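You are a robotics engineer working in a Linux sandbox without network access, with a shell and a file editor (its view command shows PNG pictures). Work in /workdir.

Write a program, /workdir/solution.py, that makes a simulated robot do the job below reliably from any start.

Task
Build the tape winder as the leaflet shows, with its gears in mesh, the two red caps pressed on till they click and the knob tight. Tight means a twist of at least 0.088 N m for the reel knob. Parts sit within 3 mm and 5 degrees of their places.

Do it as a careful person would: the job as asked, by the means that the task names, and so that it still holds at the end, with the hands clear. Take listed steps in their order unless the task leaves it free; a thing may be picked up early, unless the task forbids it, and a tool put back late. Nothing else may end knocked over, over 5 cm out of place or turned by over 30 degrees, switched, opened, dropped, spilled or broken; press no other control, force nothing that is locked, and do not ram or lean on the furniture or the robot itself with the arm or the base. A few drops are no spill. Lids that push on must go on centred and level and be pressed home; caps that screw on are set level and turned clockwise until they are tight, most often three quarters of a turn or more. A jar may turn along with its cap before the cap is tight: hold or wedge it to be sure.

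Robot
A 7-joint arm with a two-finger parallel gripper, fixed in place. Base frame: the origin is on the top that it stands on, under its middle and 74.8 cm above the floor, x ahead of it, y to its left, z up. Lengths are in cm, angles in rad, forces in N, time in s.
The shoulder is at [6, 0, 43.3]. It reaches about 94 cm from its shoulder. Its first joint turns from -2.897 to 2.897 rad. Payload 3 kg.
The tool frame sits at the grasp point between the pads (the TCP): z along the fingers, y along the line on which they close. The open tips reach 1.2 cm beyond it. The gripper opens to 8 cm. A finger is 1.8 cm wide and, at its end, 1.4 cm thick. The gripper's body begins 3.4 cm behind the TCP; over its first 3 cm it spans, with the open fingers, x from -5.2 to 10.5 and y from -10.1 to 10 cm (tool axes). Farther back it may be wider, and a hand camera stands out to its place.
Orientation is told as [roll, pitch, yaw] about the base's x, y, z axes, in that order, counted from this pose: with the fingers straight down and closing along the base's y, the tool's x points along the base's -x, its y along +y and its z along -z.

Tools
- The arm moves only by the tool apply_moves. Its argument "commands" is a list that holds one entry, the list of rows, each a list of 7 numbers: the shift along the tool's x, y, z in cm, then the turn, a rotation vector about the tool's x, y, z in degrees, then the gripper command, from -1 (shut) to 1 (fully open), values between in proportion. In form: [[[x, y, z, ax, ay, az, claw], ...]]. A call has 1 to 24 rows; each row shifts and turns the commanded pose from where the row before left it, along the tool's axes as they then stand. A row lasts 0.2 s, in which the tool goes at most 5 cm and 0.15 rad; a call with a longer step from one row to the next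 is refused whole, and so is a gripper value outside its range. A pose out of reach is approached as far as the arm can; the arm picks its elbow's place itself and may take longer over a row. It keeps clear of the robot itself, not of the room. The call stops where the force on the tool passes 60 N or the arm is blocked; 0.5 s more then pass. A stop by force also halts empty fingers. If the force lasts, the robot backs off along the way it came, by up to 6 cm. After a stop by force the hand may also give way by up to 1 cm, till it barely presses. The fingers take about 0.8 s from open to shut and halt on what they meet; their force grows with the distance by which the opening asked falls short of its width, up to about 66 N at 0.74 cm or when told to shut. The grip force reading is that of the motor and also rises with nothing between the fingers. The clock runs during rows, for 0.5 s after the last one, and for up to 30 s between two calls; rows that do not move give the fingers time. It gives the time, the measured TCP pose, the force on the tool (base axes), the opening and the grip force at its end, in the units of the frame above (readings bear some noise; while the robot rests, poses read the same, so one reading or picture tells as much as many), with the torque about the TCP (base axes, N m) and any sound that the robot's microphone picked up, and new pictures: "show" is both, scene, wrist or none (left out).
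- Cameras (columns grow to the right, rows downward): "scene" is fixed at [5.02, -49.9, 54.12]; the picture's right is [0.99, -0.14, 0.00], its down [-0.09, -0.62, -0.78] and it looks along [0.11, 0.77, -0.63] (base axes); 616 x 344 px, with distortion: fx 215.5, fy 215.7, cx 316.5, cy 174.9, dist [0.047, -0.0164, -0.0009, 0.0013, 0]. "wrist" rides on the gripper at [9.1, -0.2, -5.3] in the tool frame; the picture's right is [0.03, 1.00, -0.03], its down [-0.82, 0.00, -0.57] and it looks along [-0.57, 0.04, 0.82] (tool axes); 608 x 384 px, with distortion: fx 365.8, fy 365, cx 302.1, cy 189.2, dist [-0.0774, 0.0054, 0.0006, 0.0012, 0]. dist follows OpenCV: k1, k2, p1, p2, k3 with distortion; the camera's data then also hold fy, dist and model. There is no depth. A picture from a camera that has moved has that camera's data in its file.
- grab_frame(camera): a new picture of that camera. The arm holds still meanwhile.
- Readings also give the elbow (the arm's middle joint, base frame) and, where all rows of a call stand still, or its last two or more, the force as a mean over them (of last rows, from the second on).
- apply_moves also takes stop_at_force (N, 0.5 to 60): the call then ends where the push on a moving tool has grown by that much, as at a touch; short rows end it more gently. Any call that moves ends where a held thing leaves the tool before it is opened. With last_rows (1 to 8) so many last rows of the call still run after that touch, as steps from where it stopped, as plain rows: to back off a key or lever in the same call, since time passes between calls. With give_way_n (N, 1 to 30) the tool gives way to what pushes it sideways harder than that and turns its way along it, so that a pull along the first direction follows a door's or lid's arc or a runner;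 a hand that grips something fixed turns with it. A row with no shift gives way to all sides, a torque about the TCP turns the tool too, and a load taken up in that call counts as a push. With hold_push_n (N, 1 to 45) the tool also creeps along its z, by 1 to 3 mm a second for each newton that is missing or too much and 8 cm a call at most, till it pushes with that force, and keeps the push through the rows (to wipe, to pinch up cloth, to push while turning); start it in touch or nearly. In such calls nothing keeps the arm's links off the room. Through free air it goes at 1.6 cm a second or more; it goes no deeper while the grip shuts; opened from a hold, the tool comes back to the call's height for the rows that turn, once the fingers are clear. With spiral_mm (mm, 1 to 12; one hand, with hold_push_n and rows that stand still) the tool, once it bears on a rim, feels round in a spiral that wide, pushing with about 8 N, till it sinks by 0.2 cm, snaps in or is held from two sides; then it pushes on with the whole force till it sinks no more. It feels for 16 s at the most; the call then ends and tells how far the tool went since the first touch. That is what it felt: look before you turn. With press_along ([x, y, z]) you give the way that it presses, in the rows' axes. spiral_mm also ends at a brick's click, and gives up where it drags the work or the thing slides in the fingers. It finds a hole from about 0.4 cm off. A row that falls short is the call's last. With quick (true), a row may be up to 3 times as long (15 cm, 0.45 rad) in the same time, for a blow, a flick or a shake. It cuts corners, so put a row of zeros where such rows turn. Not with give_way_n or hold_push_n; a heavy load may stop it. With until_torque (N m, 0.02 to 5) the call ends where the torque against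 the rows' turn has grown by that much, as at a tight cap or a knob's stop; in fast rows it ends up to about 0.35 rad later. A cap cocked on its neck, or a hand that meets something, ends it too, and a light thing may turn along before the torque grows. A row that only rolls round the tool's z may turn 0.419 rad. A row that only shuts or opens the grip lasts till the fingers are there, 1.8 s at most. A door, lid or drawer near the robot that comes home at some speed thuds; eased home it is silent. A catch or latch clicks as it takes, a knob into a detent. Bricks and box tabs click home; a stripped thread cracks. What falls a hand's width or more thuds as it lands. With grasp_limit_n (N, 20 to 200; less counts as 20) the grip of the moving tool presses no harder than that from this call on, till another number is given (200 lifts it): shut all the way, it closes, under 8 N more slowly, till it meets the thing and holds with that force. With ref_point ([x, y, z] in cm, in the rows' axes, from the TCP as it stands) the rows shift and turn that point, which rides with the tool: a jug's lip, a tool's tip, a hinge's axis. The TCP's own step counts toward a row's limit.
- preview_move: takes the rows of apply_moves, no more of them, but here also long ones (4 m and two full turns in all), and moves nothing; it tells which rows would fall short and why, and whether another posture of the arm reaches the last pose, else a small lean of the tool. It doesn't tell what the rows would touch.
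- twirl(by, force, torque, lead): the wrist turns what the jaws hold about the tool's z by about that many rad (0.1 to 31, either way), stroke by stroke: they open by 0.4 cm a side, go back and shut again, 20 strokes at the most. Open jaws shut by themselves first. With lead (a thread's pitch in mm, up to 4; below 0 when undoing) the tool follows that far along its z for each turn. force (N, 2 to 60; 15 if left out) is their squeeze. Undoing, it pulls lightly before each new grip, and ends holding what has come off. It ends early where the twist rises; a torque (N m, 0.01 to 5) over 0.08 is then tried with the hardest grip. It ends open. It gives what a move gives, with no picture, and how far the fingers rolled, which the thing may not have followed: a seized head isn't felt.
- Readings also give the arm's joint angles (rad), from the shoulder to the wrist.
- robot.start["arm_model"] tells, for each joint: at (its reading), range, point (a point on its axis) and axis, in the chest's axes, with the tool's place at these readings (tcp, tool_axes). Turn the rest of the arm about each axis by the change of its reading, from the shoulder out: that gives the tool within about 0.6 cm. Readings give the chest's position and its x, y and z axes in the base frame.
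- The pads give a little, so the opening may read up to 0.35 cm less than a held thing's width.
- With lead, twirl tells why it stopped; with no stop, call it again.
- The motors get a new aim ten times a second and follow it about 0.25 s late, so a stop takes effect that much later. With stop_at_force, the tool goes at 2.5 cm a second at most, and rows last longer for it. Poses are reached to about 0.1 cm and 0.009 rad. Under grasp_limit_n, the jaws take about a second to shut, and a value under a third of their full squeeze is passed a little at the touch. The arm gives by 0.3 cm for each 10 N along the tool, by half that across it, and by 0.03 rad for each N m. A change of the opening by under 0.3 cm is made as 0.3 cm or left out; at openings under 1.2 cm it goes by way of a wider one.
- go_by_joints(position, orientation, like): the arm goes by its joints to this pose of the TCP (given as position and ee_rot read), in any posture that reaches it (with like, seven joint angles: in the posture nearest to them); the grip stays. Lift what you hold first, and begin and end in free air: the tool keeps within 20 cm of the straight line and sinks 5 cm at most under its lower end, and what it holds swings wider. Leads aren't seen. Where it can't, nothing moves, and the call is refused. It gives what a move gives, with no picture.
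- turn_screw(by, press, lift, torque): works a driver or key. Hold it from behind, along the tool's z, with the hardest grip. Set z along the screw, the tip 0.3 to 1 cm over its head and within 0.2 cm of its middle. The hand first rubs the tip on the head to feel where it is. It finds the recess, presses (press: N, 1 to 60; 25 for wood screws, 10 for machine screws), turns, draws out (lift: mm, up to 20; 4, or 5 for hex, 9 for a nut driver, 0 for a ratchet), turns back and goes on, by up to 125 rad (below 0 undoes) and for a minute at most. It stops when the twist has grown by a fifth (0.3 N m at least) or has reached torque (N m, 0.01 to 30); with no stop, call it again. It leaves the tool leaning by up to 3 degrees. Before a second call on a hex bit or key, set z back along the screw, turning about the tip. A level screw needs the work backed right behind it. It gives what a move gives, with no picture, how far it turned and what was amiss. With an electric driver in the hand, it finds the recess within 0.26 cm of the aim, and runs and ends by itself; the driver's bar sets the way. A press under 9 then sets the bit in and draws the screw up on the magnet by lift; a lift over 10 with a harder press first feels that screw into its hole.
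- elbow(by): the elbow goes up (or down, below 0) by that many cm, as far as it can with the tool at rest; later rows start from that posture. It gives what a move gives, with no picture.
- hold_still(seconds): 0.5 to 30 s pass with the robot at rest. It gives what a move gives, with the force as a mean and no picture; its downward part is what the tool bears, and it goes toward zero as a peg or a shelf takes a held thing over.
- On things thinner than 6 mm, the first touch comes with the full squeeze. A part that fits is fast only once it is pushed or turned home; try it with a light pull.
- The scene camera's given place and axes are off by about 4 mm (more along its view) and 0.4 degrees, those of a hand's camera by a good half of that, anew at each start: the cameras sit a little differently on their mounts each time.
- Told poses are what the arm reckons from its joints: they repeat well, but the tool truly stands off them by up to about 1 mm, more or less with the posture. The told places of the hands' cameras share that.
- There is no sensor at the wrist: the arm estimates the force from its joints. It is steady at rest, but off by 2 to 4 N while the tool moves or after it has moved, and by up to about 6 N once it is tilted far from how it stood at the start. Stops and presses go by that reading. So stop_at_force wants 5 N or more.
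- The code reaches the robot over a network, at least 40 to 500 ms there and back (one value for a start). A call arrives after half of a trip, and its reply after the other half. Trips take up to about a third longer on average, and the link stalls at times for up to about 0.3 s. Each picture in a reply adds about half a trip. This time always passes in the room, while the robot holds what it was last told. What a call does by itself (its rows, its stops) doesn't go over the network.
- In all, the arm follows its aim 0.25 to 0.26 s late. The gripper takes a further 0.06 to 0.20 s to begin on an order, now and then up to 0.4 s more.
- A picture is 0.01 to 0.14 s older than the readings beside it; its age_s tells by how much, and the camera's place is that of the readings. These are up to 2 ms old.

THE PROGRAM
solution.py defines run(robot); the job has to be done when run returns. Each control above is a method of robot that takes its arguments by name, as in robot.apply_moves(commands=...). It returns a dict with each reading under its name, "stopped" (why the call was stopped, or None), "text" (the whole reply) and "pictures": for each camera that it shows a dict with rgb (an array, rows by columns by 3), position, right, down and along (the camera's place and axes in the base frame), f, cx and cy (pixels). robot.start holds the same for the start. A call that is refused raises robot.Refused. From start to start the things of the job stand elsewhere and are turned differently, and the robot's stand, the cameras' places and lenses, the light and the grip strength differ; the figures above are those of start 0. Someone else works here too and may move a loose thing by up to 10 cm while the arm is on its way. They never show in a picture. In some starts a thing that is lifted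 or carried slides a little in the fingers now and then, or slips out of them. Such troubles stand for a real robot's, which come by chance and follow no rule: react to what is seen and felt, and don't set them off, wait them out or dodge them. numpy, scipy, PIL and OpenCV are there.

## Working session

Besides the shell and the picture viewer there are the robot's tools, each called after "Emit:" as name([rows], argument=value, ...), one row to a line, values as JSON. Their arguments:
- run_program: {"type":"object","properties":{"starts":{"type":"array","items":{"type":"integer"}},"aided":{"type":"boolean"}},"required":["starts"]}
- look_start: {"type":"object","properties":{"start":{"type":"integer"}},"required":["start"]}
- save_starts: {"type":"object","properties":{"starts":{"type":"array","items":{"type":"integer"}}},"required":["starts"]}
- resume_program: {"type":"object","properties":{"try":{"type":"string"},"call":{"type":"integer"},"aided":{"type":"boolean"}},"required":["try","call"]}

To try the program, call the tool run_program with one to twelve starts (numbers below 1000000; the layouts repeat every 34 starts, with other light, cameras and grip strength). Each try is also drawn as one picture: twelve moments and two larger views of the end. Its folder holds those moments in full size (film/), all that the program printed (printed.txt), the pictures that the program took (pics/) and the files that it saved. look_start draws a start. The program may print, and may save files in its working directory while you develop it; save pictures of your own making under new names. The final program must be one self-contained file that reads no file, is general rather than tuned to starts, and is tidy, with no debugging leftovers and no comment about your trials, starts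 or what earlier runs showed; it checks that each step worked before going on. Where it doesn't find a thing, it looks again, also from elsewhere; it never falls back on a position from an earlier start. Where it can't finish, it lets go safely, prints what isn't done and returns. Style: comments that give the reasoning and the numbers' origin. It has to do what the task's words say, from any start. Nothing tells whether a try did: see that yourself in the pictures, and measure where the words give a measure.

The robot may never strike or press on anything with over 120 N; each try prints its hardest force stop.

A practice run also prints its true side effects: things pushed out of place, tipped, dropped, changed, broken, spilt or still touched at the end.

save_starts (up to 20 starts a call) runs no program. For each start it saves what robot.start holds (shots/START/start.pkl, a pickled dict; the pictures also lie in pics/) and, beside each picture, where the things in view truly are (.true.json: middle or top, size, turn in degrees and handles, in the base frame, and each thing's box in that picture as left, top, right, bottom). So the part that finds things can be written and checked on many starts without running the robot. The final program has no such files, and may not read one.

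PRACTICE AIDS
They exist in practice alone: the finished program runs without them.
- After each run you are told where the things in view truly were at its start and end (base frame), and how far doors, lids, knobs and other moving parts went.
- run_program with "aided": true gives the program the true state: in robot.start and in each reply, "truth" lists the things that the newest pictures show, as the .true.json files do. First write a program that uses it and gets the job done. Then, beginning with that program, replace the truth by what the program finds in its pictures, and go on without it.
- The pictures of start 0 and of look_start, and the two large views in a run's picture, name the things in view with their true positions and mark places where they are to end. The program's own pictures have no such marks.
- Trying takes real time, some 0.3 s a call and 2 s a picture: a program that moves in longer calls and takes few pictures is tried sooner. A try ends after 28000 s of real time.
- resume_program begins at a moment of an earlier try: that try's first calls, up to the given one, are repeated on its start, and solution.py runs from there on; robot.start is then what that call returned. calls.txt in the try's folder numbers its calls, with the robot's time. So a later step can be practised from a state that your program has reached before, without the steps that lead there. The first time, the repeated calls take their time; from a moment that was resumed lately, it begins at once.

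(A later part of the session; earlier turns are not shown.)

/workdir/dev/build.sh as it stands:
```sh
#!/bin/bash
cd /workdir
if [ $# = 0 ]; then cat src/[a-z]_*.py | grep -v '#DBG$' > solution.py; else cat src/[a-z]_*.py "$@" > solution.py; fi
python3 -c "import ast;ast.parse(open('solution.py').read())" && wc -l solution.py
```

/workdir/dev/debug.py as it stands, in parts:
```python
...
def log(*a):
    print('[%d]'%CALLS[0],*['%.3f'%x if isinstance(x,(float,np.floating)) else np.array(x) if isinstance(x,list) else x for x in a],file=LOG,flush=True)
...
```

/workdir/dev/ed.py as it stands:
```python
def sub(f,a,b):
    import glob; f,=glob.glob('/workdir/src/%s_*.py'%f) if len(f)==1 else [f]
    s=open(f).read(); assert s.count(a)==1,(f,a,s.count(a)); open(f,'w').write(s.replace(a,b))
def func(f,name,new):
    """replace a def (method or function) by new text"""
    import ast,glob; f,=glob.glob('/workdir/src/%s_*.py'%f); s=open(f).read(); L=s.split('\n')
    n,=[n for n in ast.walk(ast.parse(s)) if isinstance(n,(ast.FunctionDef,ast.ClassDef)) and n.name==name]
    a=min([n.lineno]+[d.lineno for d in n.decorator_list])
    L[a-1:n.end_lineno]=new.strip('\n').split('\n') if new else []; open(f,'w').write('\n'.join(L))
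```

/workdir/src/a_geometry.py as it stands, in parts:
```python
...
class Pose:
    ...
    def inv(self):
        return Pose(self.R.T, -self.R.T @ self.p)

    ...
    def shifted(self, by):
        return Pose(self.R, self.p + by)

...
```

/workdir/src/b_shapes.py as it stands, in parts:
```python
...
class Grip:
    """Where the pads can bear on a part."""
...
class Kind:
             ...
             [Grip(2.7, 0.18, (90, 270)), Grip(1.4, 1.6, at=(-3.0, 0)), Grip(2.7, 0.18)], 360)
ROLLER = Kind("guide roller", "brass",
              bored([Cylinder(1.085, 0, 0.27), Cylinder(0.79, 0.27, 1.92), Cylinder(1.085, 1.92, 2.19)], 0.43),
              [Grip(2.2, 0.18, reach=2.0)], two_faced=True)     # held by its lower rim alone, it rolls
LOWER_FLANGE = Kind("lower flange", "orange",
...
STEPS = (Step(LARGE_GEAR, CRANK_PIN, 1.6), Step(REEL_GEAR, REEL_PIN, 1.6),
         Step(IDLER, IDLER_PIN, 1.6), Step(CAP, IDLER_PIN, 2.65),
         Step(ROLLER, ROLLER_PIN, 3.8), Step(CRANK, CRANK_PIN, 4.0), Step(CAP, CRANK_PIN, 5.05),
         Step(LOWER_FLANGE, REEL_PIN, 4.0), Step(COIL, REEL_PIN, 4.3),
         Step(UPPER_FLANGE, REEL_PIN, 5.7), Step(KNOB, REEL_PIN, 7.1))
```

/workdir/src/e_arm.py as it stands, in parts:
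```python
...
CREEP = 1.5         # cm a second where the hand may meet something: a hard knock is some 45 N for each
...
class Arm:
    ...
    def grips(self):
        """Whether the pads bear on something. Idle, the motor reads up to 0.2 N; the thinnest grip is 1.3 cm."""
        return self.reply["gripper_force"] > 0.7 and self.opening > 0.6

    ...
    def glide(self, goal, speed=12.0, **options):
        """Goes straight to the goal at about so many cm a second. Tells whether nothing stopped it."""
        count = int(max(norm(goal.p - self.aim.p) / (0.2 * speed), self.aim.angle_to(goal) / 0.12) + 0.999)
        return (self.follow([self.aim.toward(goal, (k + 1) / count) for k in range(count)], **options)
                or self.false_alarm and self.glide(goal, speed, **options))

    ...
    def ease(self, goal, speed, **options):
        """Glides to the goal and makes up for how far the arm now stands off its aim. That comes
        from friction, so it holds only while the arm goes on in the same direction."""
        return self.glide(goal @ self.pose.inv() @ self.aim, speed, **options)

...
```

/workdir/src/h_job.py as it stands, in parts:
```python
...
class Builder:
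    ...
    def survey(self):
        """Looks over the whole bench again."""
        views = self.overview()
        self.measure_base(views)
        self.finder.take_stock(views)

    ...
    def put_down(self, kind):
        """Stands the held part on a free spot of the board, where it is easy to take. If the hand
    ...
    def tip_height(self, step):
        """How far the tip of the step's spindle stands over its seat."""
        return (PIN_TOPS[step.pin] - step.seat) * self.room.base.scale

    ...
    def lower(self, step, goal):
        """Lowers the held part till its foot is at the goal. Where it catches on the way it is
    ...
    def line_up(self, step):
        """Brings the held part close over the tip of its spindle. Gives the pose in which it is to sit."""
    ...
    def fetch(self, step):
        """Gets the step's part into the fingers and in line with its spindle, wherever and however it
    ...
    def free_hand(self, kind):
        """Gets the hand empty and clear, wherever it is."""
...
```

Emit:
run_program(starts=[408,410,412,414,416,420,422,424,428,430,436,441])

```text
start 408: the program ran to its end; ended at 1121 s after 513 calls; force stops 0; side effects: none; picture: runs/036_start408/film.png
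truly, at the start (base frame, cm): large gear middle [52.7, 1.1, 1.7], turned 29.0 degrees; idler gear middle [41.0, -0.2, 0.5], turned 166.0 degrees; reel gear middle [66.7, 23.0, 2.0], turned 175.0 degrees; crank middle [35.4, 18.3, 1.8], turned 95.0 degrees; lower flange middle [69.5, 11.0, 0.9], turned 170.0 degrees; label tape coil middle [82.2, 20.6, 0.7], turned -39.0 degrees; upper flange middle [76.9, 32.1, 0.7], turned -170.0 degrees; guide roller middle [77.5, 11.8, 1.1], turned -137.0 degrees; spindle cap middle [48.9, 5.9, 0.6], turned -152.0 degrees; reel knob middle [53.7, 13.5, 0.7], turned 65.0 degrees
truly, at the end (base frame, cm): large gear middle [45.9, 18.8, 3.2], turned 14.0 degrees; idler gear middle [49.6, 19.7, 2.1], turned -31.0 degrees; reel gear middle [52.5, 20.4, 3.5], turned -169.0 degrees; crank middle [44.7, 18.5, 5.6], turned 14.0 degrees; lower flange middle [52.5, 20.4, 4.7], turned -169.0 degrees; label tape coil middle [52.5, 20.4, 4.8], turned -51.0 degrees; upper flange middle [52.5, 20.4, 6.1], turned 160.0 degrees; guide roller middle [59.0, 20.6, 4.7], turned -154.0 degrees; spindle cap middle [45.9, 18.8, 5.5], turned 175.0 degrees; spindle cap middle [49.6, 19.7, 3.2], turned -167.0 degrees; reel knob middle [52.5, 20.4, 7.5], turned 24.0 degrees; winder base middle [51.6, 20.2, 3.8], turned 14.0 degrees; work board middle [52.8, 15.5, -0.4], turned 14.0 degrees; leaflet middle [50.7, 44.2, 12.2], turned 14.0 degrees
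The winder is built.

start 410: the program ran to its end; ended at 985 s after 517 calls; force stops 0; side effects: none; picture: runs/036_start410/film.png
truly, at the start (base frame, cm): large gear middle [31.2, -5.7, 2.0], turned -136.0 degrees; idler gear middle [20.7, -22.9, 0.8], turned 60.0 degrees; reel gear middle [30.5, -33.3, 2.3], turned -120.0 degrees; crank middle [21.0, -8.8, 2.1], turned 175.0 degrees; lower flange middle [68.4, -28.0, 1.2], turned 116.0 degrees; label tape coil middle [49.2, -38.2, 1.0], turned 110.0 degrees; upper flange middle [62.7, -49.3, 0.7], turned 2.0 degrees; guide roller middle [54.1, -40.9, 1.4], turned -32.0 degrees; spindle cap middle [23.4, -27.4, 0.9], turned 37.0 degrees; spindle cap middle [37.2, -28.0, 0.9], turned -153.0 degrees; reel knob middle [40.5, -34.6, 1.0], turned 64.0 degrees; winder base middle [42.9, -19.6, 4.2], turned -37.0 degrees; work board middle [40.0, -23.4, -0.1], turned -37.0 degrees; leaflet middle [64.7, -0.8, 12.1], turned -36.0 degrees
truly, at the end (base frame, cm): large gear middle [38.0, -15.9, 3.6], turned 144.0 degrees; idler gear middle [41.2, -18.4, 2.4], turned -143.0 degrees; reel gear middle [43.6, -20.2, 3.9], turned -128.0 degrees; crank middle [36.9, -15.2, 6.1], turned -36.0 degrees; lower flange middle [43.7, -20.2, 5.2], turned 52.0 degrees; label tape coil middle [43.7, -20.1, 5.3], turned 95.0 degrees; upper flange middle [43.6, -20.2, 6.6], turned -14.0 degrees; guide roller middle [47.9, -25.5, 5.2], turned -48.0 degrees; spindle cap middle [38.0, -15.9, 6.1], turned 8.0 degrees; spindle cap middle [41.2, -18.3, 3.6], turned 147.0 degrees; reel knob middle [43.6, -20.2, 8.1], turned -3.0 degrees; winder base middle [42.9, -19.6, 4.2], turned -37.0 degrees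; work board middle [40.0, -23.4, -0.1], turned -37.0 degrees; leaflet middle [64.7, -0.8, 12.1], turned -36.0 degrees
red cap: the fingers didn't close on it
The winder is built.

start 412: the program ran to its end; ended at 1001 s after 481 calls; force stops 0; side effects: none; picture: runs/036_start412/film.png
truly, at the start (base frame, cm): large gear middle [18.5, -31.5, 1.9], turned 8.0 degrees; idler gear middle [40.9, -42.0, 0.8], turned 61.0 degrees; reel gear middle [49.4, -36.2, 2.2], turned 52.0 degrees; crank middle [23.0, -38.2, 2.0], turned -14.0 degrees; lower flange middle [44.8, -51.7, 1.1], turned -35.0 degrees; label tape coil middle [68.9, -43.1, 0.6], turned 91.0 degrees; upper flange middle [28.4, -43.1, 0.9], turned 26.0 degrees; guide roller middle [55.7, -51.6, 1.3], turned -138.0 degrees; spindle cap middle [42.3, -47.0, 0.9], turned 162.0 degrees; spindle cap middle [29.7, -27.4, 0.9], turned 79.0 degrees; reel knob middle [38.3, -36.2, 1.0], turned 117.0 degrees; work board middle [36.3, -31.0, -0.2], turned -40.0 degrees; winder base middle [39.4, -27.3, 4.0], turned -40.0 degrees
truly, at the end (base frame, cm): large gear middle [34.9, -23.6, 3.5], turned 50.0 degrees; idler gear middle [37.9, -26.1, 2.3], turned -85.0 degrees; crank middle [33.9, -22.8, 5.9], turned -40.0 degrees; lower flange middle [40.2, -28.0, 5.0], turned -40.0 degrees; label tape coil middle [40.2, -28.0, 5.1], turned 77.0 degrees; upper flange middle [40.1, -28.0, 6.4], turned 26.0 degrees; guide roller middle [44.1, -33.3, 5.0], turned -154.0 degrees; spindle cap middle [34.8, -23.6, 5.8], turned 161.0 degrees; spindle cap middle [37.9, -26.1, 3.4], turned -11.0 degrees; reel knob middle [40.1, -28.0, 7.8], turned 70.0 degrees; winder base middle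 [39.4, -27.4, 4.0], turned -40.0 degrees; work board middle [36.4, -31.1, -0.2], turned -40.0 degrees; leaflet middle [52.4, -4.3, 12.7], turned -49.0 degrees
The winder is built.

start 414: the program ran to its end; ended at 955 s after 394 calls; force stops 0; side effects: winder roller is still touched; picture: runs/036_start414/film.png
truly, at the start (base frame, cm): large gear middle [37.2, 17.5, 2.4], turned -179.0 degrees; idler gear middle [38.1, 1.4, 1.1], turned 78.0 degrees; reel gear middle [68.8, 11.9, 2.7], turned 21.0 degrees; crank middle [30.6, 7.9, 2.5], turned 179.0 degrees; lower flange middle [84.0, 26.0, 1.3], turned 93.0 degrees; label tape coil middle [51.7, -3.2, 1.3], turned 7.0 degrees; upper flange middle [76.3, -0.2, 1.2], turned 54.0 degrees; guide roller middle [67.7, -4.7, 0.9], turned -149.0 degrees; spindle cap middle [25.8, 18.1, 1.2], turned 130.0 degrees; spindle cap middle [50.9, 2.4, 1.2], turned -100.0 degrees; reel knob middle [48.9, 6.1, 1.3], turned 49.0 degrees; work board middle [53.9, 10.4, 0.1], turned 1.0 degrees; winder base middle [53.8, 15.1, 4.7], turned 1.0 degrees
truly, at the end (base frame, cm): large gear middle [47.2, 15.0, 4.1], turned -179.0 degrees; idler gear middle [51.5, 15.0, 2.8], turned -104.0 degrees; reel gear middle [54.8, 15.1, 4.4], turned 1.0 degrees; crank middle [30.6, 7.9, 2.5], turned 179.0 degrees; lower flange middle [84.0, 26.0, 1.3], turned 94.0 degrees; label tape coil middle [51.7, -3.2, 1.3], turned 7.0 degrees; upper flange middle [76.3, -0.2, 1.2], turned 54.0 degrees; guide roller middle [74.5, 11.5, 29.1], turned -123.0 degrees; spindle cap middle [25.8, 18.1, 1.2], turned 130.0 degrees; spindle cap middle [51.5, 15.0, 4.1], turned -25.0 degrees; reel knob middle [48.9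, 6.1, 1.3], turned 49.0 degrees; winder base middle [53.8, 15.1, 4.7], turned 1.0 degrees; work board middle [53.9, 10.4, 0.1], turned 1.0 degrees; orange t-shirt middle [105.8, 17.7, 1.9], its own corners (two of the hem, then the upper outer ends) [[108.2, 12.8, 0.0], [105.2, 18.1, -0.2], [111.9, 21.1, -0.2], [94.4, 13.1, -0.2]], the middle of its top edge [102.2, 22.2, -0.1], 22% lying open; leaflet middle [59.2, 43.5, 12.5], turned -10.0 degrees
guide roller: the fingers didn't close on it
guide roller: it is nowhere to be seen
guide roller: it no longer lies where it was seen
guide roller: it is nowhere to be seen
guide roller: it is nowhere to be seen
guide roller: it is nowhere to be seen
guide roller: it is nowhere to be seen
guide roller: it no longer lies where it was seen
guide roller: it is nowhere to be seen
Not mounted: guide roller, crank, red cap, lower flange, tape coil, upper flange, reel knob

start 416: the program ran to its end; ended at 874 s after 455 calls; force stops 0; side effects: none; picture: runs/036_start416/film.png
truly, at the start (base frame, cm): large gear middle [16.6, 37.6, 2.1], turned -126.0 degrees; idler gear middle [29.5, 29.2, 0.8], turned 134.0 degrees; reel gear middle [54.5, 60.4, 2.4], turned -178.0 degrees; crank middle [19.5, 24.8, 2.2], turned 178.0 degrees; lower flange middle [37.1, 70.6, 1.2], turned 33.0 degrees; label tape coil middle [48.8, 52.9, 1.0], turned 76.0 degrees; upper flange middle [40.2, 57.9, 1.0], turned -107.0 degrees; guide roller middle [34.7, 59.9, 1.4], turned -5.0 degrees; spindle cap middle [43.0, 37.9, 0.9], turned 147.0 degrees; spindle cap middle [33.7, 44.1, 0.9], turned -43.0 degrees; reel knob middle [34.6, 35.2, 1.0], turned -118.0 degrees; leaflet middle [1.1, 58.9, 13.5], turned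 37.0 degrees; winder base middle [28.3, 48.7, 4.3], turned 54.0 degrees; work board middle [32.1, 45.9, -0.1], turned 54.0 degrees
truly, at the end (base frame, cm): large gear middle [24.6, 43.6, 3.7], turned -126.0 degrees; idler gear middle [27.1, 47.0, 2.5], turned -52.0 degrees; crank middle [23.8, 42.5, 6.3], turned 54.0 degrees; lower flange middle [29.0, 49.5, 5.3], turned -38.0 degrees; upper flange middle [29.0, 49.5, 6.9], turned -122.0 degrees; guide roller middle [34.5, 54.0, 5.4], turned 9.0 degrees; spindle cap middle [24.5, 43.6, 6.2], turned 146.0 degrees; spindle cap middle [27.1, 46.9, 3.7], turned -118.0 degrees; reel knob middle [29.0, 49.5, 8.4], turned 156.0 degrees; winder base middle [28.4, 48.7, 4.3], turned 53.0 degrees; work board middle [32.1, 45.9, -0.1], turned 53.0 degrees; leaflet middle [1.1, 58.9, 13.5], turned 37.0 degrees
The winder is built.

start 420: the program ran to its end; ended at 1190 s after 623 calls; force stops 0; side effects: none; picture: runs/036_start420/film.png
truly, at the start (base frame, cm): large gear middle [31.5, -10.6, 1.8], turned 132.0 degrees; idler gear middle [20.9, -22.8, 0.6], turned -153.0 degrees; reel gear middle [38.1, -52.6, 1.7], turned 125.0 degrees; crank middle [21.4, -6.3, 1.9], turned -91.0 degrees; lower flange middle [58.4, -42.9, 1.0], turned 159.0 degrees; label tape coil middle [55.6, -57.2, 0.5], turned 124.0 degrees; upper flange middle [33.3, -44.5, 0.8], turned -49.0 degrees; guide roller middle [21.0, -17.1, 1.2], turned -100.0 degrees; spindle cap middle [42.7, -47.0, 0.7], turned -110.0 degrees; spindle cap middle [29.5, -26.1, 0.7], turned 23.0 degrees; reel knob middle [34.1, -36.5, 0.8], turned -82.0 degrees; winder base middle [40.7, -24.9, 4.0], turned -48.0 degrees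; work board middle [37.2, -28.1, -0.3], turned -48.0 degrees; leaflet middle [64.0, -9.0, 12.1], turned -52.0 degrees
truly, at the end (base frame, cm): large gear middle [36.4, -20.3, 3.4], turned 133.0 degrees; idler gear middle [39.2, -23.3, 2.2], turned 87.0 degrees; crank middle [35.6, -19.4, 5.9], turned -46.0 degrees; lower flange middle [41.2, -25.6, 5.0], turned 132.0 degrees; label tape coil middle [41.2, -25.6, 5.1], turned 118.0 degrees; upper flange middle [41.2, -25.6, 6.5], turned -50.0 degrees; guide roller middle [44.6, -31.6, 5.1], turned -105.0 degrees; spindle cap middle [36.4, -20.3, 5.8], turned -124.0 degrees; spindle cap middle [39.2, -23.3, 3.4], turned -8.0 degrees; reel knob middle [41.3, -25.6, 8.0], turned 93.0 degrees; winder base middle [40.6, -24.9, 4.0], turned -48.0 degrees; work board middle [37.2, -28.1, -0.3], turned -48.0 degrees; leaflet middle [64.0, -9.0, 12.1], turned -52.0 degrees
reel gear: it slipped out of the fingers
reel gear: the hand met something on its way down
reel gear: it slipped out of the fingers
reel gear: it slipped out of the fingers
The winder is built.

start 422: the program ran to its end; ended at 907 s after 467 calls; force stops 0; side effects: none; picture: runs/036_start422/film.png
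truly, at the start (base frame, cm): large gear middle [12.0, 32.0, 1.9], turned 78.0 degrees; idler gear middle [48.0, 30.2, 0.7], turned 101.0 degrees; reel gear middle [37.5, 23.6, 2.2], turned -128.0 degrees; crank middle [16.8, 26.2, 2.0], turned 69.0 degrees; lower flange middle [48.8, 47.8, 1.1], turned -128.0 degrees; label tape coil middle [65.0, 40.3, 0.6], turned -126.0 degrees; upper flange middle [54.3, 63.7, 0.9], turned 175.0 degrees; guide roller middle [27.1, 21.9, 1.3], turned 77.0 degrees; spindle cap middle [23.6, 22.7, 0.8], turned -38.0 degrees; spindle cap middle [42.3, 28.9, 0.8], turned -7.0 degrees; reel knob middle [41.6, 34.0, 0.9], turned 65.0 degrees; work board middle [36.4, 38.7, -0.2], turned 36.0 degrees; winder base middle [33.7, 42.6, 4.1], turned 36.0 degrees
truly, at the end (base frame, cm): large gear middle [28.7, 39.0, 3.5], turned -144.0 degrees; idler gear middle [32.0, 41.3, 2.3], turned -100.0 degrees; crank middle [27.7, 38.2, 6.0], turned 36.0 degrees; lower flange middle [34.5, 43.1, 5.0], turned -147.0 degrees; upper flange middle [34.5, 43.1, 6.5], turned 144.0 degrees; guide roller middle [40.8, 45.7, 5.1], turned 75.0 degrees; spindle cap middle [28.7, 39.0, 5.9], turned -158.0 degrees; reel knob middle [34.5, 43.1, 8.0], turned -144.0 degrees; winder base middle [33.7, 42.6, 4.1], turned 36.0 degrees; work board middle [36.5, 38.7, -0.2], turned 36.0 degrees; leaflet middle [29.7, 67.9, 12.4], turned 31.0 degrees
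The winder is built.

start 424: the program ran to its end; ended at 1145 s after 575 calls; force stops 0; side effects: none; picture: runs/036_start424/film.png
truly, at the start (base frame, cm): large gear middle [24.3, 35.3, 2.2], turned -139.0 degrees; idler gear middle [46.0, 24.4, 0.9], turned -109.0 degrees; reel gear middle [58.2, 64.6, 2.5], turned -65.0 degrees; crank middle [21.7, 26.6, 2.3], turned -80.0 degrees; lower flange middle [56.3, 60.2, 1.3], turned -22.0 degrees; label tape coil middle [62.0, 41.1, 1.1], turned -20.0 degrees; upper flange middle [55.5, 48.9, 1.1], turned -150.0 degrees; guide roller middle [69.7, 48.8, 1.6], turned 29.0 degrees; spindle cap middle [50.2, 28.9, 1.0], turned -169.0 degrees; spindle cap middle [36.6, 30.2, 1.0], turned -14.0 degrees; reel knob middle [51.5, 39.0, 1.2], turned 129.0 degrees; winder base middle [38.3, 43.5, 4.5], turned 41.0 degrees; work board middle [41.5, 39.8, 0.0], turned 41.0 degrees; leaflet middle [18.6, 62.3, 12.9], turned 39.0 degrees
truly, at the end (base frame, cm): large gear middle [33.5, 39.3, 3.9], turned -139.0 degrees; idler gear middle [36.7, 42.1, 2.6], turned 53.0 degrees; reel gear middle [39.1, 44.2, 4.2], turned -48.0 degrees; crank middle [32.5, 38.5, 6.5], turned 42.0 degrees; lower flange middle [39.1, 44.2, 5.5], turned -48.0 degrees; label tape coil middle [39.1, 44.2, 5.6], turned -33.0 degrees; upper flange middle [39.0, 44.2, 7.0], turned -160.0 degrees; guide roller middle [45.4, 47.4, 5.5], turned 2.0 degrees; spindle cap middle [33.4, 39.3, 6.3], turned 177.0 degrees; spindle cap middle [36.6, 42.1, 3.8], turned -37.0 degrees; reel knob middle [39.1, 44.2, 8.6], turned -15.0 degrees; winder base middle [38.3, 43.5, 4.5], turned 41.0 degrees; work board middle [41.5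, 39.8, 0.0], turned 41.0 degrees; leaflet middle [18.6, 62.3, 12.9], turned 39.0 degrees
crank: it slipped out of the fingers
The winder is built.

start 428: the program ran to its end; ended at 940 s after 509 calls; force stops 0; side effects: none; picture: runs/036_start428/film.png
truly, at the start (base frame, cm): large gear middle [33.6, -6.7, 2.3], turned 174.0 degrees; idler gear middle [28.3, -21.6, 1.1], turned -12.0 degrees; reel gear middle [54.0, -32.8, 2.7], turned 21.0 degrees; crank middle [27.1, -1.8, 2.5], turned -76.0 degrees; lower flange middle [60.7, -30.0, 1.4], turned 27.0 degrees; label tape coil middle [74.7, -32.2, 1.0], turned 72.0 degrees; upper flange middle [67.7, -43.1, 0.9], turned -91.0 degrees; guide roller middle [45.7, -39.1, 1.7], turned 20.0 degrees; spindle cap middle [28.5, -32.0, 0.3], turned -64.0 degrees; spindle cap middle [30.9, -26.1, 1.2], turned -165.0 degrees; reel knob middle [37.6, -29.1, 1.3], turned 8.0 degrees; work board middle [42.0, -22.2, 0.1], turned -37.0 degrees; winder base middle [45.0, -18.3, 4.7], turned -37.0 degrees
truly, at the end (base frame, cm): large gear middle [39.7, -14.4, 4.0], turned 143.0 degrees; idler gear middle [43.1, -17.0, 2.8], turned 155.0 degrees; reel gear middle [45.7, -19.0, 4.4], turned 52.0 degrees; crank middle [38.6, -13.6, 6.7], turned -36.0 degrees; lower flange middle [45.7, -19.0, 5.7], turned -37.0 degrees; label tape coil middle [45.7, -19.0, 5.8], turned 61.0 degrees; upper flange middle [45.7, -19.0, 7.3], turned -108.0 degrees; guide roller middle [50.3, -24.6, 5.7], turned 5.0 degrees; spindle cap middle [39.7, -14.4, 6.6], turned 26.0 degrees; spindle cap middle [43.1, -17.0, 4.0], turned -32.0 degrees; reel knob middle [45.7, -19.0, 8.8], turned -169.0 degrees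; winder base middle [44.9, -18.4, 4.7], turned -37.0 degrees; work board middle [42.0, -22.3, 0.1], turned -37.0 degrees; leaflet middle [62.3, 0.0, 12.2], turned -40.0 degrees
The winder is built.

start 430: the program ran to its end; ended at 862 s after 471 calls; force stops 0; side effects: none; picture: runs/036_start430/film.png
truly, at the start (base frame, cm): large gear middle [29.6, -29.0, 2.0], turned 121.0 degrees; idler gear middle [9.9, -41.4, 0.0], turned 38.0 degrees; reel gear middle [17.2, -35.4, 2.3], turned 43.0 degrees; crank middle [23.8, -23.0, 2.1], turned 8.0 degrees; lower flange middle [35.8, -71.0, 1.2], turned -50.0 degrees; label tape coil middle [17.0, -48.6, 1.1], turned 111.0 degrees; upper flange middle [54.5, -68.1, 1.0], turned 133.0 degrees; guide roller middle [47.1, -53.5, 1.5], turned 12.0 degrees; spindle cap middle [21.0, -32.6, 1.0], turned 26.0 degrees; reel knob middle [21.0, -52.7, 1.1], turned -15.0 degrees; leaflet middle [54.5, -24.6, 12.4], turned -73.0 degrees; winder base middle [35.4, -44.3, 4.1], turned -59.0 degrees; work board middle [31.5, -46.6, 0.0], turned -59.0 degrees
truly, at the end (base frame, cm): large gear middle [32.5, -39.4, 3.5], turned 121.0 degrees; idler gear middle [34.4, -42.6, 2.4], turned -46.0 degrees; crank middle [31.9, -38.4, 5.8], turned -59.0 degrees; lower flange middle [35.9, -45.1, 5.0], turned -59.0 degrees; upper flange middle [35.9, -45.1, 6.4], turned 147.0 degrees; guide roller middle [37.8, -51.2, 5.0], turned -64.0 degrees; spindle cap middle [32.5, -39.3, 5.7], turned 10.0 degrees; spindle cap middle [34.4, -42.6, 3.5], turned 152.0 degrees; reel knob middle [35.9, -45.1, 7.7], turned -45.0 degrees; winder base middle [35.4, -44.3, 4.1], turned -59.0 degrees; work board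 middle [31.5, -46.7, 0.0], turned -59.0 degrees; leaflet middle [54.5, -24.6, 12.4], turned -73.0 degrees
The winder is built.

start 436: the program ran to its end; ended at 986 s after 476 calls; force stops 0; side effects: none; picture: runs/036_start436/film.png
truly, at the start (base frame, cm): large gear middle [38.3, 10.2, 1.9], turned -85.0 degrees; idler gear middle [38.8, -1.0, 0.8], turned -45.0 degrees; reel gear middle [88.3, 7.5, 1.3], turned 59.0 degrees; crank middle [30.3, 4.7, 2.0], turned 61.0 degrees; lower flange middle [82.9, 18.1, 1.1], turned 15.0 degrees; label tape coil middle [79.7, -9.7, 0.9], turned -86.0 degrees; upper flange middle [68.2, -4.4, 0.9], turned 94.0 degrees; guide roller middle [78.9, 6.0, 1.3], turned 140.0 degrees; spindle cap middle [48.7, -3.0, 0.9], turned -57.0 degrees; reel knob middle [51.1, 1.8, 0.9], turned 152.0 degrees; winder base middle [54.5, 10.9, 4.0], turned -2.0 degrees; work board middle [54.3, 5.9, -0.1], turned -2.0 degrees; leaflet middle [51.1, 33.7, 12.5], turned 0.0 degrees
truly, at the end (base frame, cm): large gear middle [48.7, 11.1, 3.4], turned -92.0 degrees; idler gear middle [52.5, 11.0, 2.3], turned 99.0 degrees; crank middle [47.5, 11.2, 5.8], turned -2.0 degrees; lower flange middle [55.5, 10.8, 4.9], turned -2.0 degrees; label tape coil middle [55.5, 10.8, 5.0], turned -101.0 degrees; upper flange middle [55.4, 10.9, 6.3], turned 74.0 degrees; guide roller middle [61.7, 9.1, 4.9], turned 110.0 degrees; spindle cap middle [48.7, 11.1, 5.7], turned 102.0 degrees; reel knob middle [55.5, 10.8, 7.7], turned -95.0 degrees; winder base middle [54.6, 10.9, 4.0], turned -2.0 degrees; work board middle [54.3, 5.9, -0.1], turned -2.0 degrees; leaflet middle [51.1, 33.7, 12.5], turned 0.0 degrees
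The winder is built.

start 441: the program ran to its end; ended at 990 s after 468 calls; force stops 0; side effects: none; picture: runs/036_start441/film.png
truly, at the start (base frame, cm): large gear middle [29.0, 14.7, 2.2], turned 109.0 degrees; idler gear middle [31.6, 3.3, 0.9], turned -164.0 degrees; reel gear middle [75.3, -2.8, 2.5], turned -110.0 degrees; crank middle [42.5, -6.6, 2.3], turned -57.0 degrees; lower flange middle [76.7, 20.3, 1.3], turned -169.0 degrees; label tape coil middle [82.2, 10.6, 0.8], turned -173.0 degrees; upper flange middle [65.6, -5.0, 1.1], turned -14.0 degrees; guide roller middle [51.6, -6.5, 1.5], turned -3.0 degrees; spindle cap middle [32.9, -2.9, 1.0], turned -53.0 degrees; spindle cap middle [44.0, 2.7, 1.0], turned -132.0 degrees; reel knob middle [54.9, 1.7, 1.1], turned -140.0 degrees; winder base middle [48.5, 11.8, 4.4], turned -1.0 degrees; work board middle [48.4, 7.1, 0.0], turned -1.0 degrees; leaflet middle [49.7, 39.4, 12.5], turned 2.0 degrees
truly, at the end (base frame, cm): large gear middle [42.3, 12.0, 3.8], turned 88.0 degrees; idler gear middle [46.4, 11.8, 2.6], turned -16.0 degrees; reel gear middle [49.5, 11.8, 4.1], turned -91.0 degrees; crank middle [41.0, 12.0, 6.3], turned -2.0 degrees; lower flange middle [49.4, 11.8, 5.4], turned 179.0 degrees; label tape coil middle [49.4, 11.8, 5.5], turned 63.0 degrees; upper flange middle [49.5, 11.8, 6.9], turned -29.0 degrees; guide roller middle [56.3, 10.1, 5.4], turned -17.0 degrees; spindle cap middle [42.2, 11.9, 6.2], turned -75.0 degrees; spindle cap middle [46.4, 11.9, 3.8], turned -178.0 degrees; reel knob middle [49.5, 11.8, 8.4], turned -70.0 degrees; winder base middle [48.6, 11.8, 4.4], turned -1.0 degrees; work board middle [48.5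, 7.1, 0.0], turned -1.0 degrees; leaflet middle [49.7, 39.4, 12.5], turned 2.0 degrees
The winder is built.
```

```bash
cd /workdir && cp solution.py dev/solution_036.py && ls runs/036_start414/pics/*wrist.png | wc -l; awk '$4=="grab_frame"{n++} n>=38 && n<=45' runs/036_start414/calls.txt | tr '\n' ';'; python3 - <<'E'
import cv2,glob,numpy as np,json,os
F=sorted(glob.glob('runs/036_start414/pics/*wrist.png'))
I=[]
for k in (39,40,41,42,43,44):
    im=cv2.imread(F[k]); cv2.putText(im,str(k),(5,25),0,.8,(0,255,255),2); I.append(im)
cv2.imwrite('/tmp/m.png',np.vstack([np.hstack(I[:3]),np.hstack(I[3:])]))
E
```

```text
127
171 240.4 s grab_frame;172 244.4 s apply_moves;173 245.4 s apply_moves;174 248.1 s apply_moves;175 250.5 s apply_moves;176 251.7 s apply_moves;177 253.2 s apply_moves;178 259.0 s apply_moves;179 260.1 s apply_moves;180 265.9 s apply_moves;181 267.3 s apply_moves;182 269.6 s go_by_joints;183 269.7 s grab_frame;184 271.8 s go_by_joints;185 271.9 s grab_frame;186 274.4 s apply_moves;187 274.6 s grab_frame;188 276.2 s apply_moves;189 277.8 s go_by_joints;190 277.8 s grab_frame;191 280.3 s go_by_joints;192 280.3 s grab_frame;193 282.6 s apply_moves;194 282.7 s grab_frame;195 313.7 s apply_moves;196 316.4 s go_by_joints;197 316.4 s grab_frame;198 318.5 s go_by_joints;
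```

View /tmp/m.png

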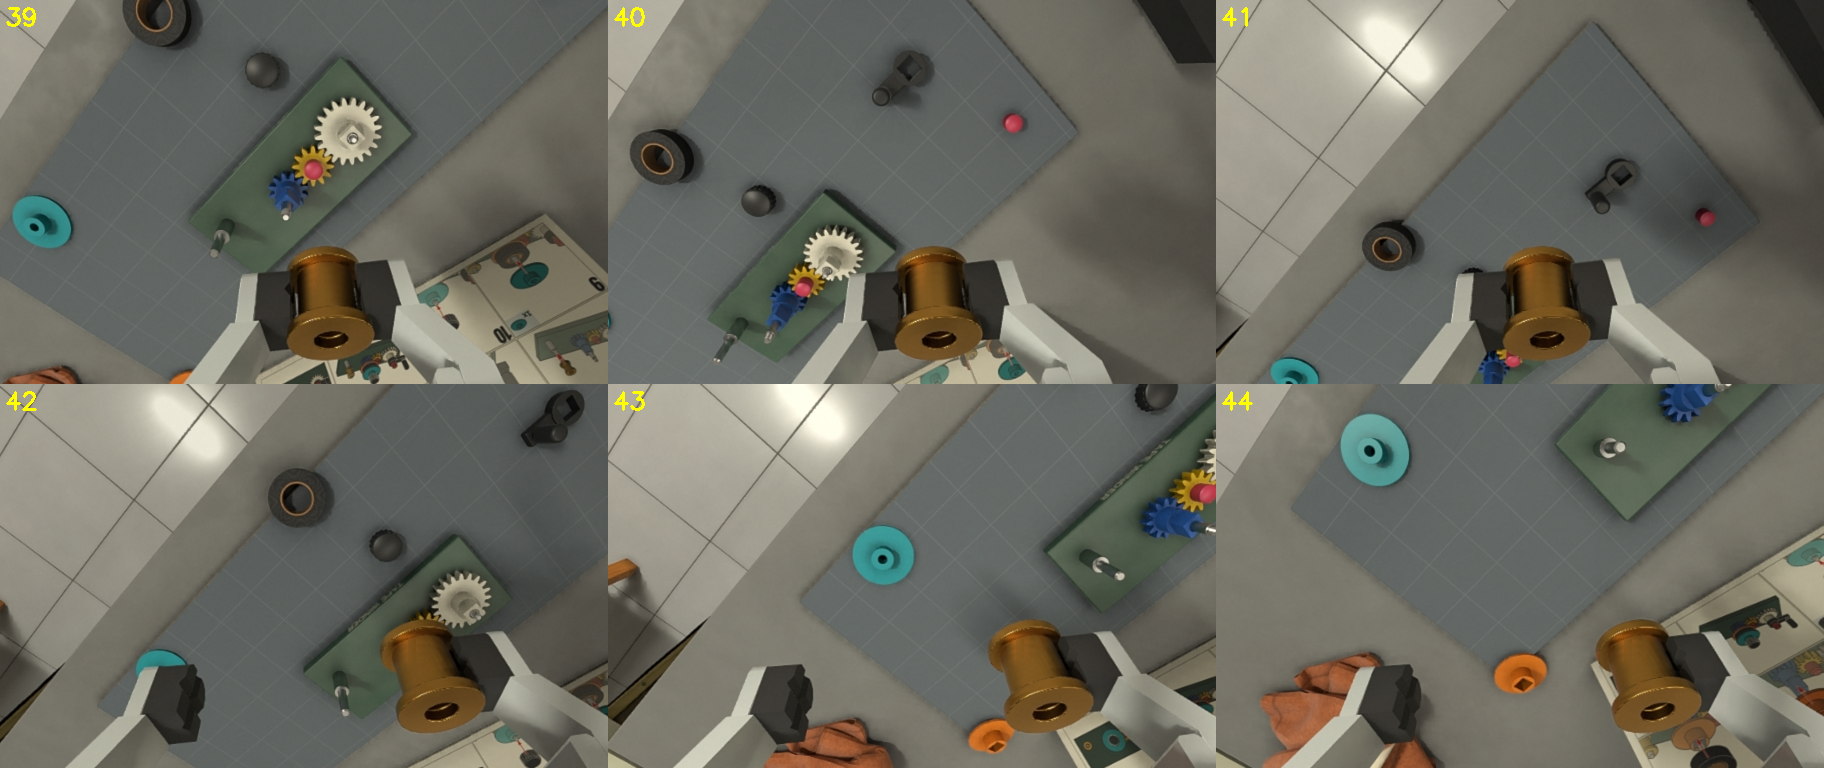

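```bash
cd /workdir && cat dev/resume.py; python3 - <<'E'
import glob,re
R=[]
for f in sorted(glob.glob('runs/03[1245]*/log.txt')):
    L=open(f).read().splitlines(); s=float([l for l in L if '] base [' in l][-1].split()[-2])
    for i,l in enumerate(L):
        if l.endswith('] guide roller'):
            seg=[]
            for x in L[i+1:]:
                if re.match(r'\[\d+\] [a-z]',x): break
                seg.append(x)
            g=[x.split(']')[-1].split()[0] for x in seg if ' grip ' in x]; h=[x.split('held')[1][:48] for x in seg if '  held' in x]
            R.append((s,f.split('/')[1],l.split()[0],g,h,sum('  down' in x for x in seg)))
for r in sorted(R):
    if r[0]>0.985: print(*r)
E
```

```text
import sys,pickle,base64,subprocess
# resume.py RUN CALL [extra.py]: builds a solution.py that goes on from the last checkpoint at or before CALL
S=pickle.load(open(f'/workdir/runs/{sys.argv[1]}/states.pkl','rb')); k=max(c for c in S if c<=int(sys.argv[2])); print(list(S),k)
open('/workdir/dev/_res.py','w').write(f"""
import base64
STATE=pickle.loads(base64.b64decode({base64.b64encode(pickle.dumps(S[k]))!r}))
def resumed(b): print([s.kind.name for s in itertools.dropwhile(b.do,[s for s in STEPS if s not in b.room.mounted])])
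def _run(robot):
    robot.start['pictures']=robot.grab_frame(camera='wrist')['pictures']
    b=Builder(robot); restore(b,STATE); resumed(b)
""")
subprocess.run(['/workdir/dev/build.sh','dev/debug.py','dev/_res.py']+sys.argv[3:])
0.992 031_start104 [162] ['-0.053'] [' 0.603 [-0.07 -0.   -0.  ] [ 0.08  1.01 -0.18] 2'] 1
0.999 035_start225 [185] ['-0.039'] [' 0.637 [-0.02  0.01 -0.03] [0.03 0.25 0.  ] 2.16'] 1
1.0 031_start123 [190] ['-0.041'] [' 0.538 [-0.03  0.02 -0.06] [-0.04  0.09 -0.  ] 2'] 1
1.003 031_start114 [297] ['0.004', '-0.156'] [' 0.573 [-0.06  0.04  0.01] [-0.03  1.07  0.05] 2'] 1
1.003 032_start141 [164] ['-0.007', '-0.027'] [' 0.608 [-0.04  0.03  0.01] [-0.02  0.49  0.03] 2'] 1
1.01 035_start227 [191] ['-0.143'] [' 0.611 [ 0.02 -0.03  0.01] [-0.03 -0.12  0.02] 2'] 2
1.011 031_start125 [189] ['-0.143'] [' 0.561 [-0.02  0.01 -0.13] [ 0.02 -0.35  0.  ] 2'] 1
1.013 031_start103 [167] ['-0.009'] [' 0.548 [-0.03  0.05 -0.04] [-0.    0.04  0.  ] 2'] 1
1.02 032_start169 [164] ['-0.183'] [' 0.566 [ 0.01 -0.01 -0.04] [-0.   -0.98 -0.01] 2'] 1
1.024 031_start131 [190] ['-0.142'] [' 0.603 [-0.05 -0.04  0.03] [-0.02  0.64  0.02] 2'] 1
1.024 035_start233 [163] ['-0.042'] [' 0.620 [ 0.01  0.01 -0.07] [ 0.03  1.28 -0.06] 2'] 1
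1.027 035_start222 [183] ['-0.020'] [' 0.574 [-0.04  0.04 -0.08] [-0.07 -0.62 -0.05] 2'] 1
1.028 031_start120 [188] ['-2.262'] [] 0
1.028 031_start120 [201] ['-0.152'] [' 0.562 [ 0.04  0.01 -0.05] [-0.    0.03 -0.01] 2'] 1
1.034 035_start215 [187] ['-0.135'] [' 0.571 [ 0.01  0.03 -0.01] [ 0.04 -0.27  0.03] 2'] 1
1.036 031_start113 [179] ['-0.149'] [' 0.551 [-0.01  0.03 -0.07] [-0.03 -1.17 -0.06] 2'] 1
1.039 032_start144 [165] ['-0.015', '-0.145'] [' 0.526 [ 0.07 -0.01 -0.01] [-0.06 -0.61 -0.1 ] 2'] 1
1.04 031_start117 [163] ['-0.159'] [' 0.543 [-0.06 -0.01  0.09] [-0.02  0.8   0.03] 2'] 1
1.04 035_start219 [163] ['-0.148'] [' 0.490 [ 0.09 -0.01  0.05] [ 0.05  0.33 -0.02] 2'] 1
1.041 032_start152 [181] ['-0.021', '-0.161'] [' 0.600 [-0.01 -0.02 -0.05] [-0.03 -0.07  0.  ] 2'] 1
1.048 035_start251 [177] ['-0.026'] [' 0.603 [0.02 0.01 0.04] [ 0.04  0.11 -0.01] 2.28'] 2
1.051 034_start149 [168] ['-0.162'] [' 0.492 [-0.04  0.05 -0.06] [-0.02 -0.24 -0.01] 2'] 1
1.061 032_start156 [160] ['-0.004'] [' 0.625 [0.01 0.08 0.01] [-0.01  1.11  0.03] 2.33'] 2
1.072 035_start236 [199] ['-0.149'] [' 0.272 [-0.66  0.04  0.13] [-0.   -0.93  0.  ] 2'] 2
1.073 031_start134 [227] ['-0.040'] [' 0.556 [-0.08 -0.   -0.08] [-0.06 -0.31 -0.03] 2'] 1
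1.076 032_start142 [164] ['-0.018'] [' 0.473 [ 0.   -0.04  0.01] [ 0.02 -1.34  0.06] 2'] 1
```

```bash
cd /workdir && cat > dev/x_roller.py <<'E'

def resumed(b):
    step=STEPS[4]; arm,room=b.arm,b.room
    for reach in REACHES:
        ROLLER.grips[0].reach=reach
        log('REACH',reach)
        try:
            goal=b.fetch(step)
            for off in ((0.2,0),(-0.2,0),(0,0.2),(0.28,0)):
                d=room.base.pose.R@[*off,0]; log(' OFF',off)
                tool=(goal@room.held.pose.inv()).shifted(Z*b.tip_height(step))
                arm.glide(tool.shifted(0.8*Z+d),1)
                arm.ease(tool.shifted(0.3*Z+d),0.75)
                b.lower(step,goal.shifted(d))
                log('  end',arm.pose.p-(goal@room.held.pose.inv()).p)
                arm.glide(arm.aim.shifted(-d*0.6),1)
                arm.glide(arm.aim.shifted(Z*(b.tip_height(step)+1.4)),CREEP)
                goal=b.line_up(step)
            b.put_down(ROLLER)
        except Trouble as t:
            log('TROUBLE',t); b.free_hand(ROLLER); b.survey()
REACHES=(2.2,2.4)
E
python3 dev/resume.py 032_start156 160 dev/x_roller.py
```

```text
1886 solution.py
[25, 54, 84, 119, 160, 188, 240, 275, 307, 374, 423] 160
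```

Emit:
resume_program(try="032_start156", call=160)

```text
start 156: the program ran to its end; ended at 599 s after 188 calls; force stops 0; side effects: none; picture: runs/037_start156/film.png
truly, at the start (base frame, cm): large gear middle [33.6, -6.7, 2.3], turned 174.0 degrees; idler gear middle [28.3, -21.6, 1.1], turned -12.0 degrees; reel gear middle [54.0, -32.8, 2.7], turned 21.0 degrees; crank middle [27.1, -1.8, 2.5], turned -76.0 degrees; lower flange middle [60.7, -30.0, 1.4], turned 27.0 degrees; label tape coil middle [74.7, -32.1, 0.9], turned 72.0 degrees; upper flange middle [67.7, -43.1, 0.9], turned -91.0 degrees; guide roller middle [45.7, -39.1, 1.7], turned 20.0 degrees; spindle cap middle [28.5, -32.0, 0.3], turned -64.0 degrees; spindle cap middle [30.9, -26.1, 1.2], turned -165.0 degrees; reel knob middle [37.6, -29.1, 1.3], turned 8.0 degrees; work board middle [42.0, -22.2, 0.1], turned -37.0 degrees; winder base middle [45.0, -18.3, 4.7], turned -37.0 degrees
truly, at the end (base frame, cm): large gear middle [40.0, -14.5, 4.0], turned 143.0 degrees; idler gear middle [43.4, -17.1, 2.8], turned 157.0 degrees; reel gear middle [46.0, -19.1, 4.4], turned 52.0 degrees; crank middle [27.2, -1.9, 2.5], turned -76.0 degrees; lower flange middle [60.8, -30.1, 1.4], turned 27.0 degrees; label tape coil middle [75.1, -32.4, 0.9], turned 72.0 degrees; upper flange middle [67.9, -43.3, 0.8], turned -91.0 degrees; guide roller middle [51.5, -35.9, 1.7], turned -14.0 degrees; spindle cap middle [28.5, -32.0, 0.3], turned -64.0 degrees; spindle cap middle [43.4, -17.1, 4.0], turned -180.0 degrees; reel knob middle [37.8, -29.2, 1.3], turned 8.0 degrees; winder base middle [45.2, -18.5, 4.7], turned -37.0 degrees; work board middle [42.2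, -22.3, 0.1], turned -37.0 degrees; leaflet middle [62.3, 0.0, 12.2], turned -40.0 degrees; orange t-shirt middle [87.1, -48.9, 1.8], its own corners (two of the hem, then the upper outer ends) [[85.9, -54.3, 0.0], [86.8, -48.3, -0.2], [93.9, -50.1, -0.2], [75.3, -45.4, -0.2]], the middle of its top edge [87.0, -43.2, -0.2], 22% lying open
```

```bash
cd /workdir && cat > dev/t46.py <<'E'
import re,sys
out=''
for l in open(f'/workdir/runs/{sys.argv[1]}/log.txt'):
    l=l.rstrip().split('] ',1)[1]
    if l.startswith('REACH') or 'OFF' in l or 'TROUBLE' in l: out+='\n'+l
    elif l.startswith('  grip'): out+=' grip'+l[6:]
    elif l.startswith('  held'): out+=' |'+re.sub(' +',' ',l[6:])
    elif l.startswith('  down') or l.startswith('  end'): out+=' '+re.search(r'\[(.*?)\]',l)[1].split()[2]
print(out)
E
python3 dev/t46.py 037_start156
```

```text
REACH 2.200 grip [ 0.01  0.04 -0.02] -0.004 43.800 | 0.581 [-0.02 0.04 -0.02] [-0.02 1.18 0.05] 2.330
 OFF (0.2, 0) 3.11 3.12 2.97 1.4 0.13 | 0.624 [0.01 0.02 0.02] [-0.06 0.96 0.22] 2.330
 OFF (-0.2, 0) 2.58 0.14 0.14 | 0.585 [ 0.02 -0.03 -0.02] [-0.04 0.21 0.18] 2.330
 OFF (0, 0.2) 2.88 0.15 0.15 | 0.635 [ 0.01 0.01 -0.03] [-0.02 0.2 0.1 ] 2.330
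 OFF (0.28, 0) 3.14 3.17 3.14 3.12
TROUBLE it doesn't go on its spindle
REACH 2.400 grip [0.07 0.02 0.  ] -0.154 43.700 | 0.593 [-0.01 0.06 -0.02] [-0.02 1.17 0.04] 2.180
 OFF (0.2, 0) 3.11 2.26 2.2 1.91 0.3 | 0.550 [ 0.02 -0.04 0.06] [-0.04 1.72 0.2 ] 2.180
 OFF (-0.2, 0) 0.39 0.11 0.11 | 0.579 [ 0.03 -0. -0.03] [ 0. 0.2 -0. ] 2.180
 OFF (0, 0.2) 2.82 0.25 0.25 | 0.607 [ 0.01 0.01 -0.01] [-0. 1.2 0. ] 2.180
 OFF (0.28, 0) 3.09 3.06 2.4 2.37
TROUBLE it doesn't go on its spindle
```

```bash
cd /workdir && sed -i 's/^REACHES=.*/REACHES=(2.25,2.25)/; s/,(0.28,0))/,(0,-0.2))/' dev/x_roller.py && python3 dev/resume.py 034_start149 168 dev/x_roller.py
```

```text
1886 solution.py
[26, 65, 93, 128, 168, 195, 227, 265, 296, 336, 365] 168
```

Emit:
resume_program(try="034_start149", call=168)

```text
start 149: the program ran to its end; ended at 529 s after 169 calls; force stops 0; side effects: the hand isn't clear of winder roller; picture: runs/038_start149/film.png
truly, at the start (base frame, cm): large gear middle [30.7, 20.2, 1.9], turned 2.0 degrees; idler gear middle [39.2, 1.6, 0.6], turned 151.0 degrees; reel gear middle [48.3, 3.5, 2.2], turned 104.0 degrees; crank middle [27.3, 13.0, 2.0], turned 56.0 degrees; lower flange middle [74.5, 9.3, 1.0], turned -84.0 degrees; label tape coil middle [66.2, 22.2, 0.8], turned -16.0 degrees; upper flange middle [76.6, 30.4, 0.8], turned -89.0 degrees; guide roller middle [58.5, 8.5, 1.3], turned -95.0 degrees; spindle cap middle [33.3, 9.5, 0.7], turned 121.0 degrees; spindle cap middle [59.9, 12.8, 0.7], turned 13.0 degrees; reel knob middle [42.6, 12.4, 0.9], turned 134.0 degrees; leaflet middle [42.8, 50.2, 13.4], turned 6.0 degrees; work board middle [43.2, 58.3, 66.5], turned 10.0 degrees; winder base middle [49.7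, 22.6, 4.2], turned 10.0 degrees
truly, at the end (base frame, cm): large gear middle [43.4, 21.4, 3.6], turned -80.0 degrees; idler gear middle [47.5, 22.1, 2.3], turned -35.0 degrees; reel gear middle [50.7, 22.7, 3.9], turned 101.0 degrees; crank middle [27.3, 13.0, 2.0], turned 56.0 degrees; lower flange middle [74.5, 9.3, 1.0], turned -84.0 degrees; label tape coil middle [66.2, 22.2, 0.8], turned -16.0 degrees; upper flange middle [76.6, 30.4, 0.8], turned -89.0 degrees; guide roller middle [60.1, 10.1, 1.3], turned -159.0 degrees; reel knob middle [42.6, 12.4, 0.9], turned 134.0 degrees; work board middle [50.6, 17.9, -0.3], turned 10.0 degrees; winder base middle [49.8, 22.5, 4.2], turned 10.0 degrees; leaflet middle [42.8, 50.2, 13.4], turned 6.0 degrees
```

```bash
cd /workdir && python3 dev/t46.py 038_start149
```

```text
REACH 2.250 grip [-0.07 -0.01 -0.01] -0.012 32.100 | 0.510 [-0.01 -0.01 -0.03] [ 0.04 -0.28 0.04] 2.300
 OFF (0.2, 0) 2.91 2.81 0.14 0.14 | 0.500 [-0. 0.03 -0.02] [-0.01 0.79 0. ] 2.270
 OFF (-0.2, 0) 0.13 0.13 | 0.500 [-0. -0.01 -0.03] [ 0.04 0.3 -0.02] 2.270
 OFF (0, 0.2) 2.91 0.11 0.11 | 0.513 [0.03 0. 0.01] [ 0.01 -0.76 0. ] 2.270
 OFF (0, -0.2) 2.98 0.14 0.14 | 0.486 [-0.02 -0. 0.01] [-0.03 0.4 0. ] 2.250
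REACH 2.250 grip [ 0.06 -0.03  0.01] -0.012 32.000 | 0.487 [-0. 0.05 -0.05] [ 0.01 -0.75 0.02] 2.300
 OFF (0.2, 0) 3.03 2.88 0.13 0.13 | 0.457 [-0.03 -0.01 -0.07] [-0.04 1.18 0.02] 2.300
 OFF (-0.2, 0) 0.8 0.15 0.15 | 0.485 [ 0.03 -0. 0.02] [-0.07 -0.73 -0.02] 2.300
 OFF (0, 0.2) 2.88 0.13 0.13 | 0.479 [ 0.01 -0.02 0.01] [ 0. -0.61 0.01] 2.300
 OFF (0, -0.2) 2.94 0.13 0.13 | 0.494 [0.02 0.04 0.01] [ 0.02 -0.41 0.04] 2.300
```

```bash
cd /workdir/dev && python3 - <<'E'
from ed import *
sub('b','''ROLLER = Kind("guide roller", "brass",
''','''# The roller's waist is about as long as a pad, which would wedge in it; so the pads cover its upper rim.
ROLLER = Kind("guide roller", "brass",
''')
sub('b','''[Grip(2.2, 0.18, reach=2.0)], two_faced=True)     # held by its lower rim alone, it rolls''','''[Grip(2.2, 0.18, reach=2.25)], two_faced=True)''')
E
cd .. && python3 dev/resume.py 031_start123 190 dev/x_roller.py
```

```text
1887 solution.py
[26, 55, 85, 142, 190, 219, 249, 294, 325, 400, 428] 190
```

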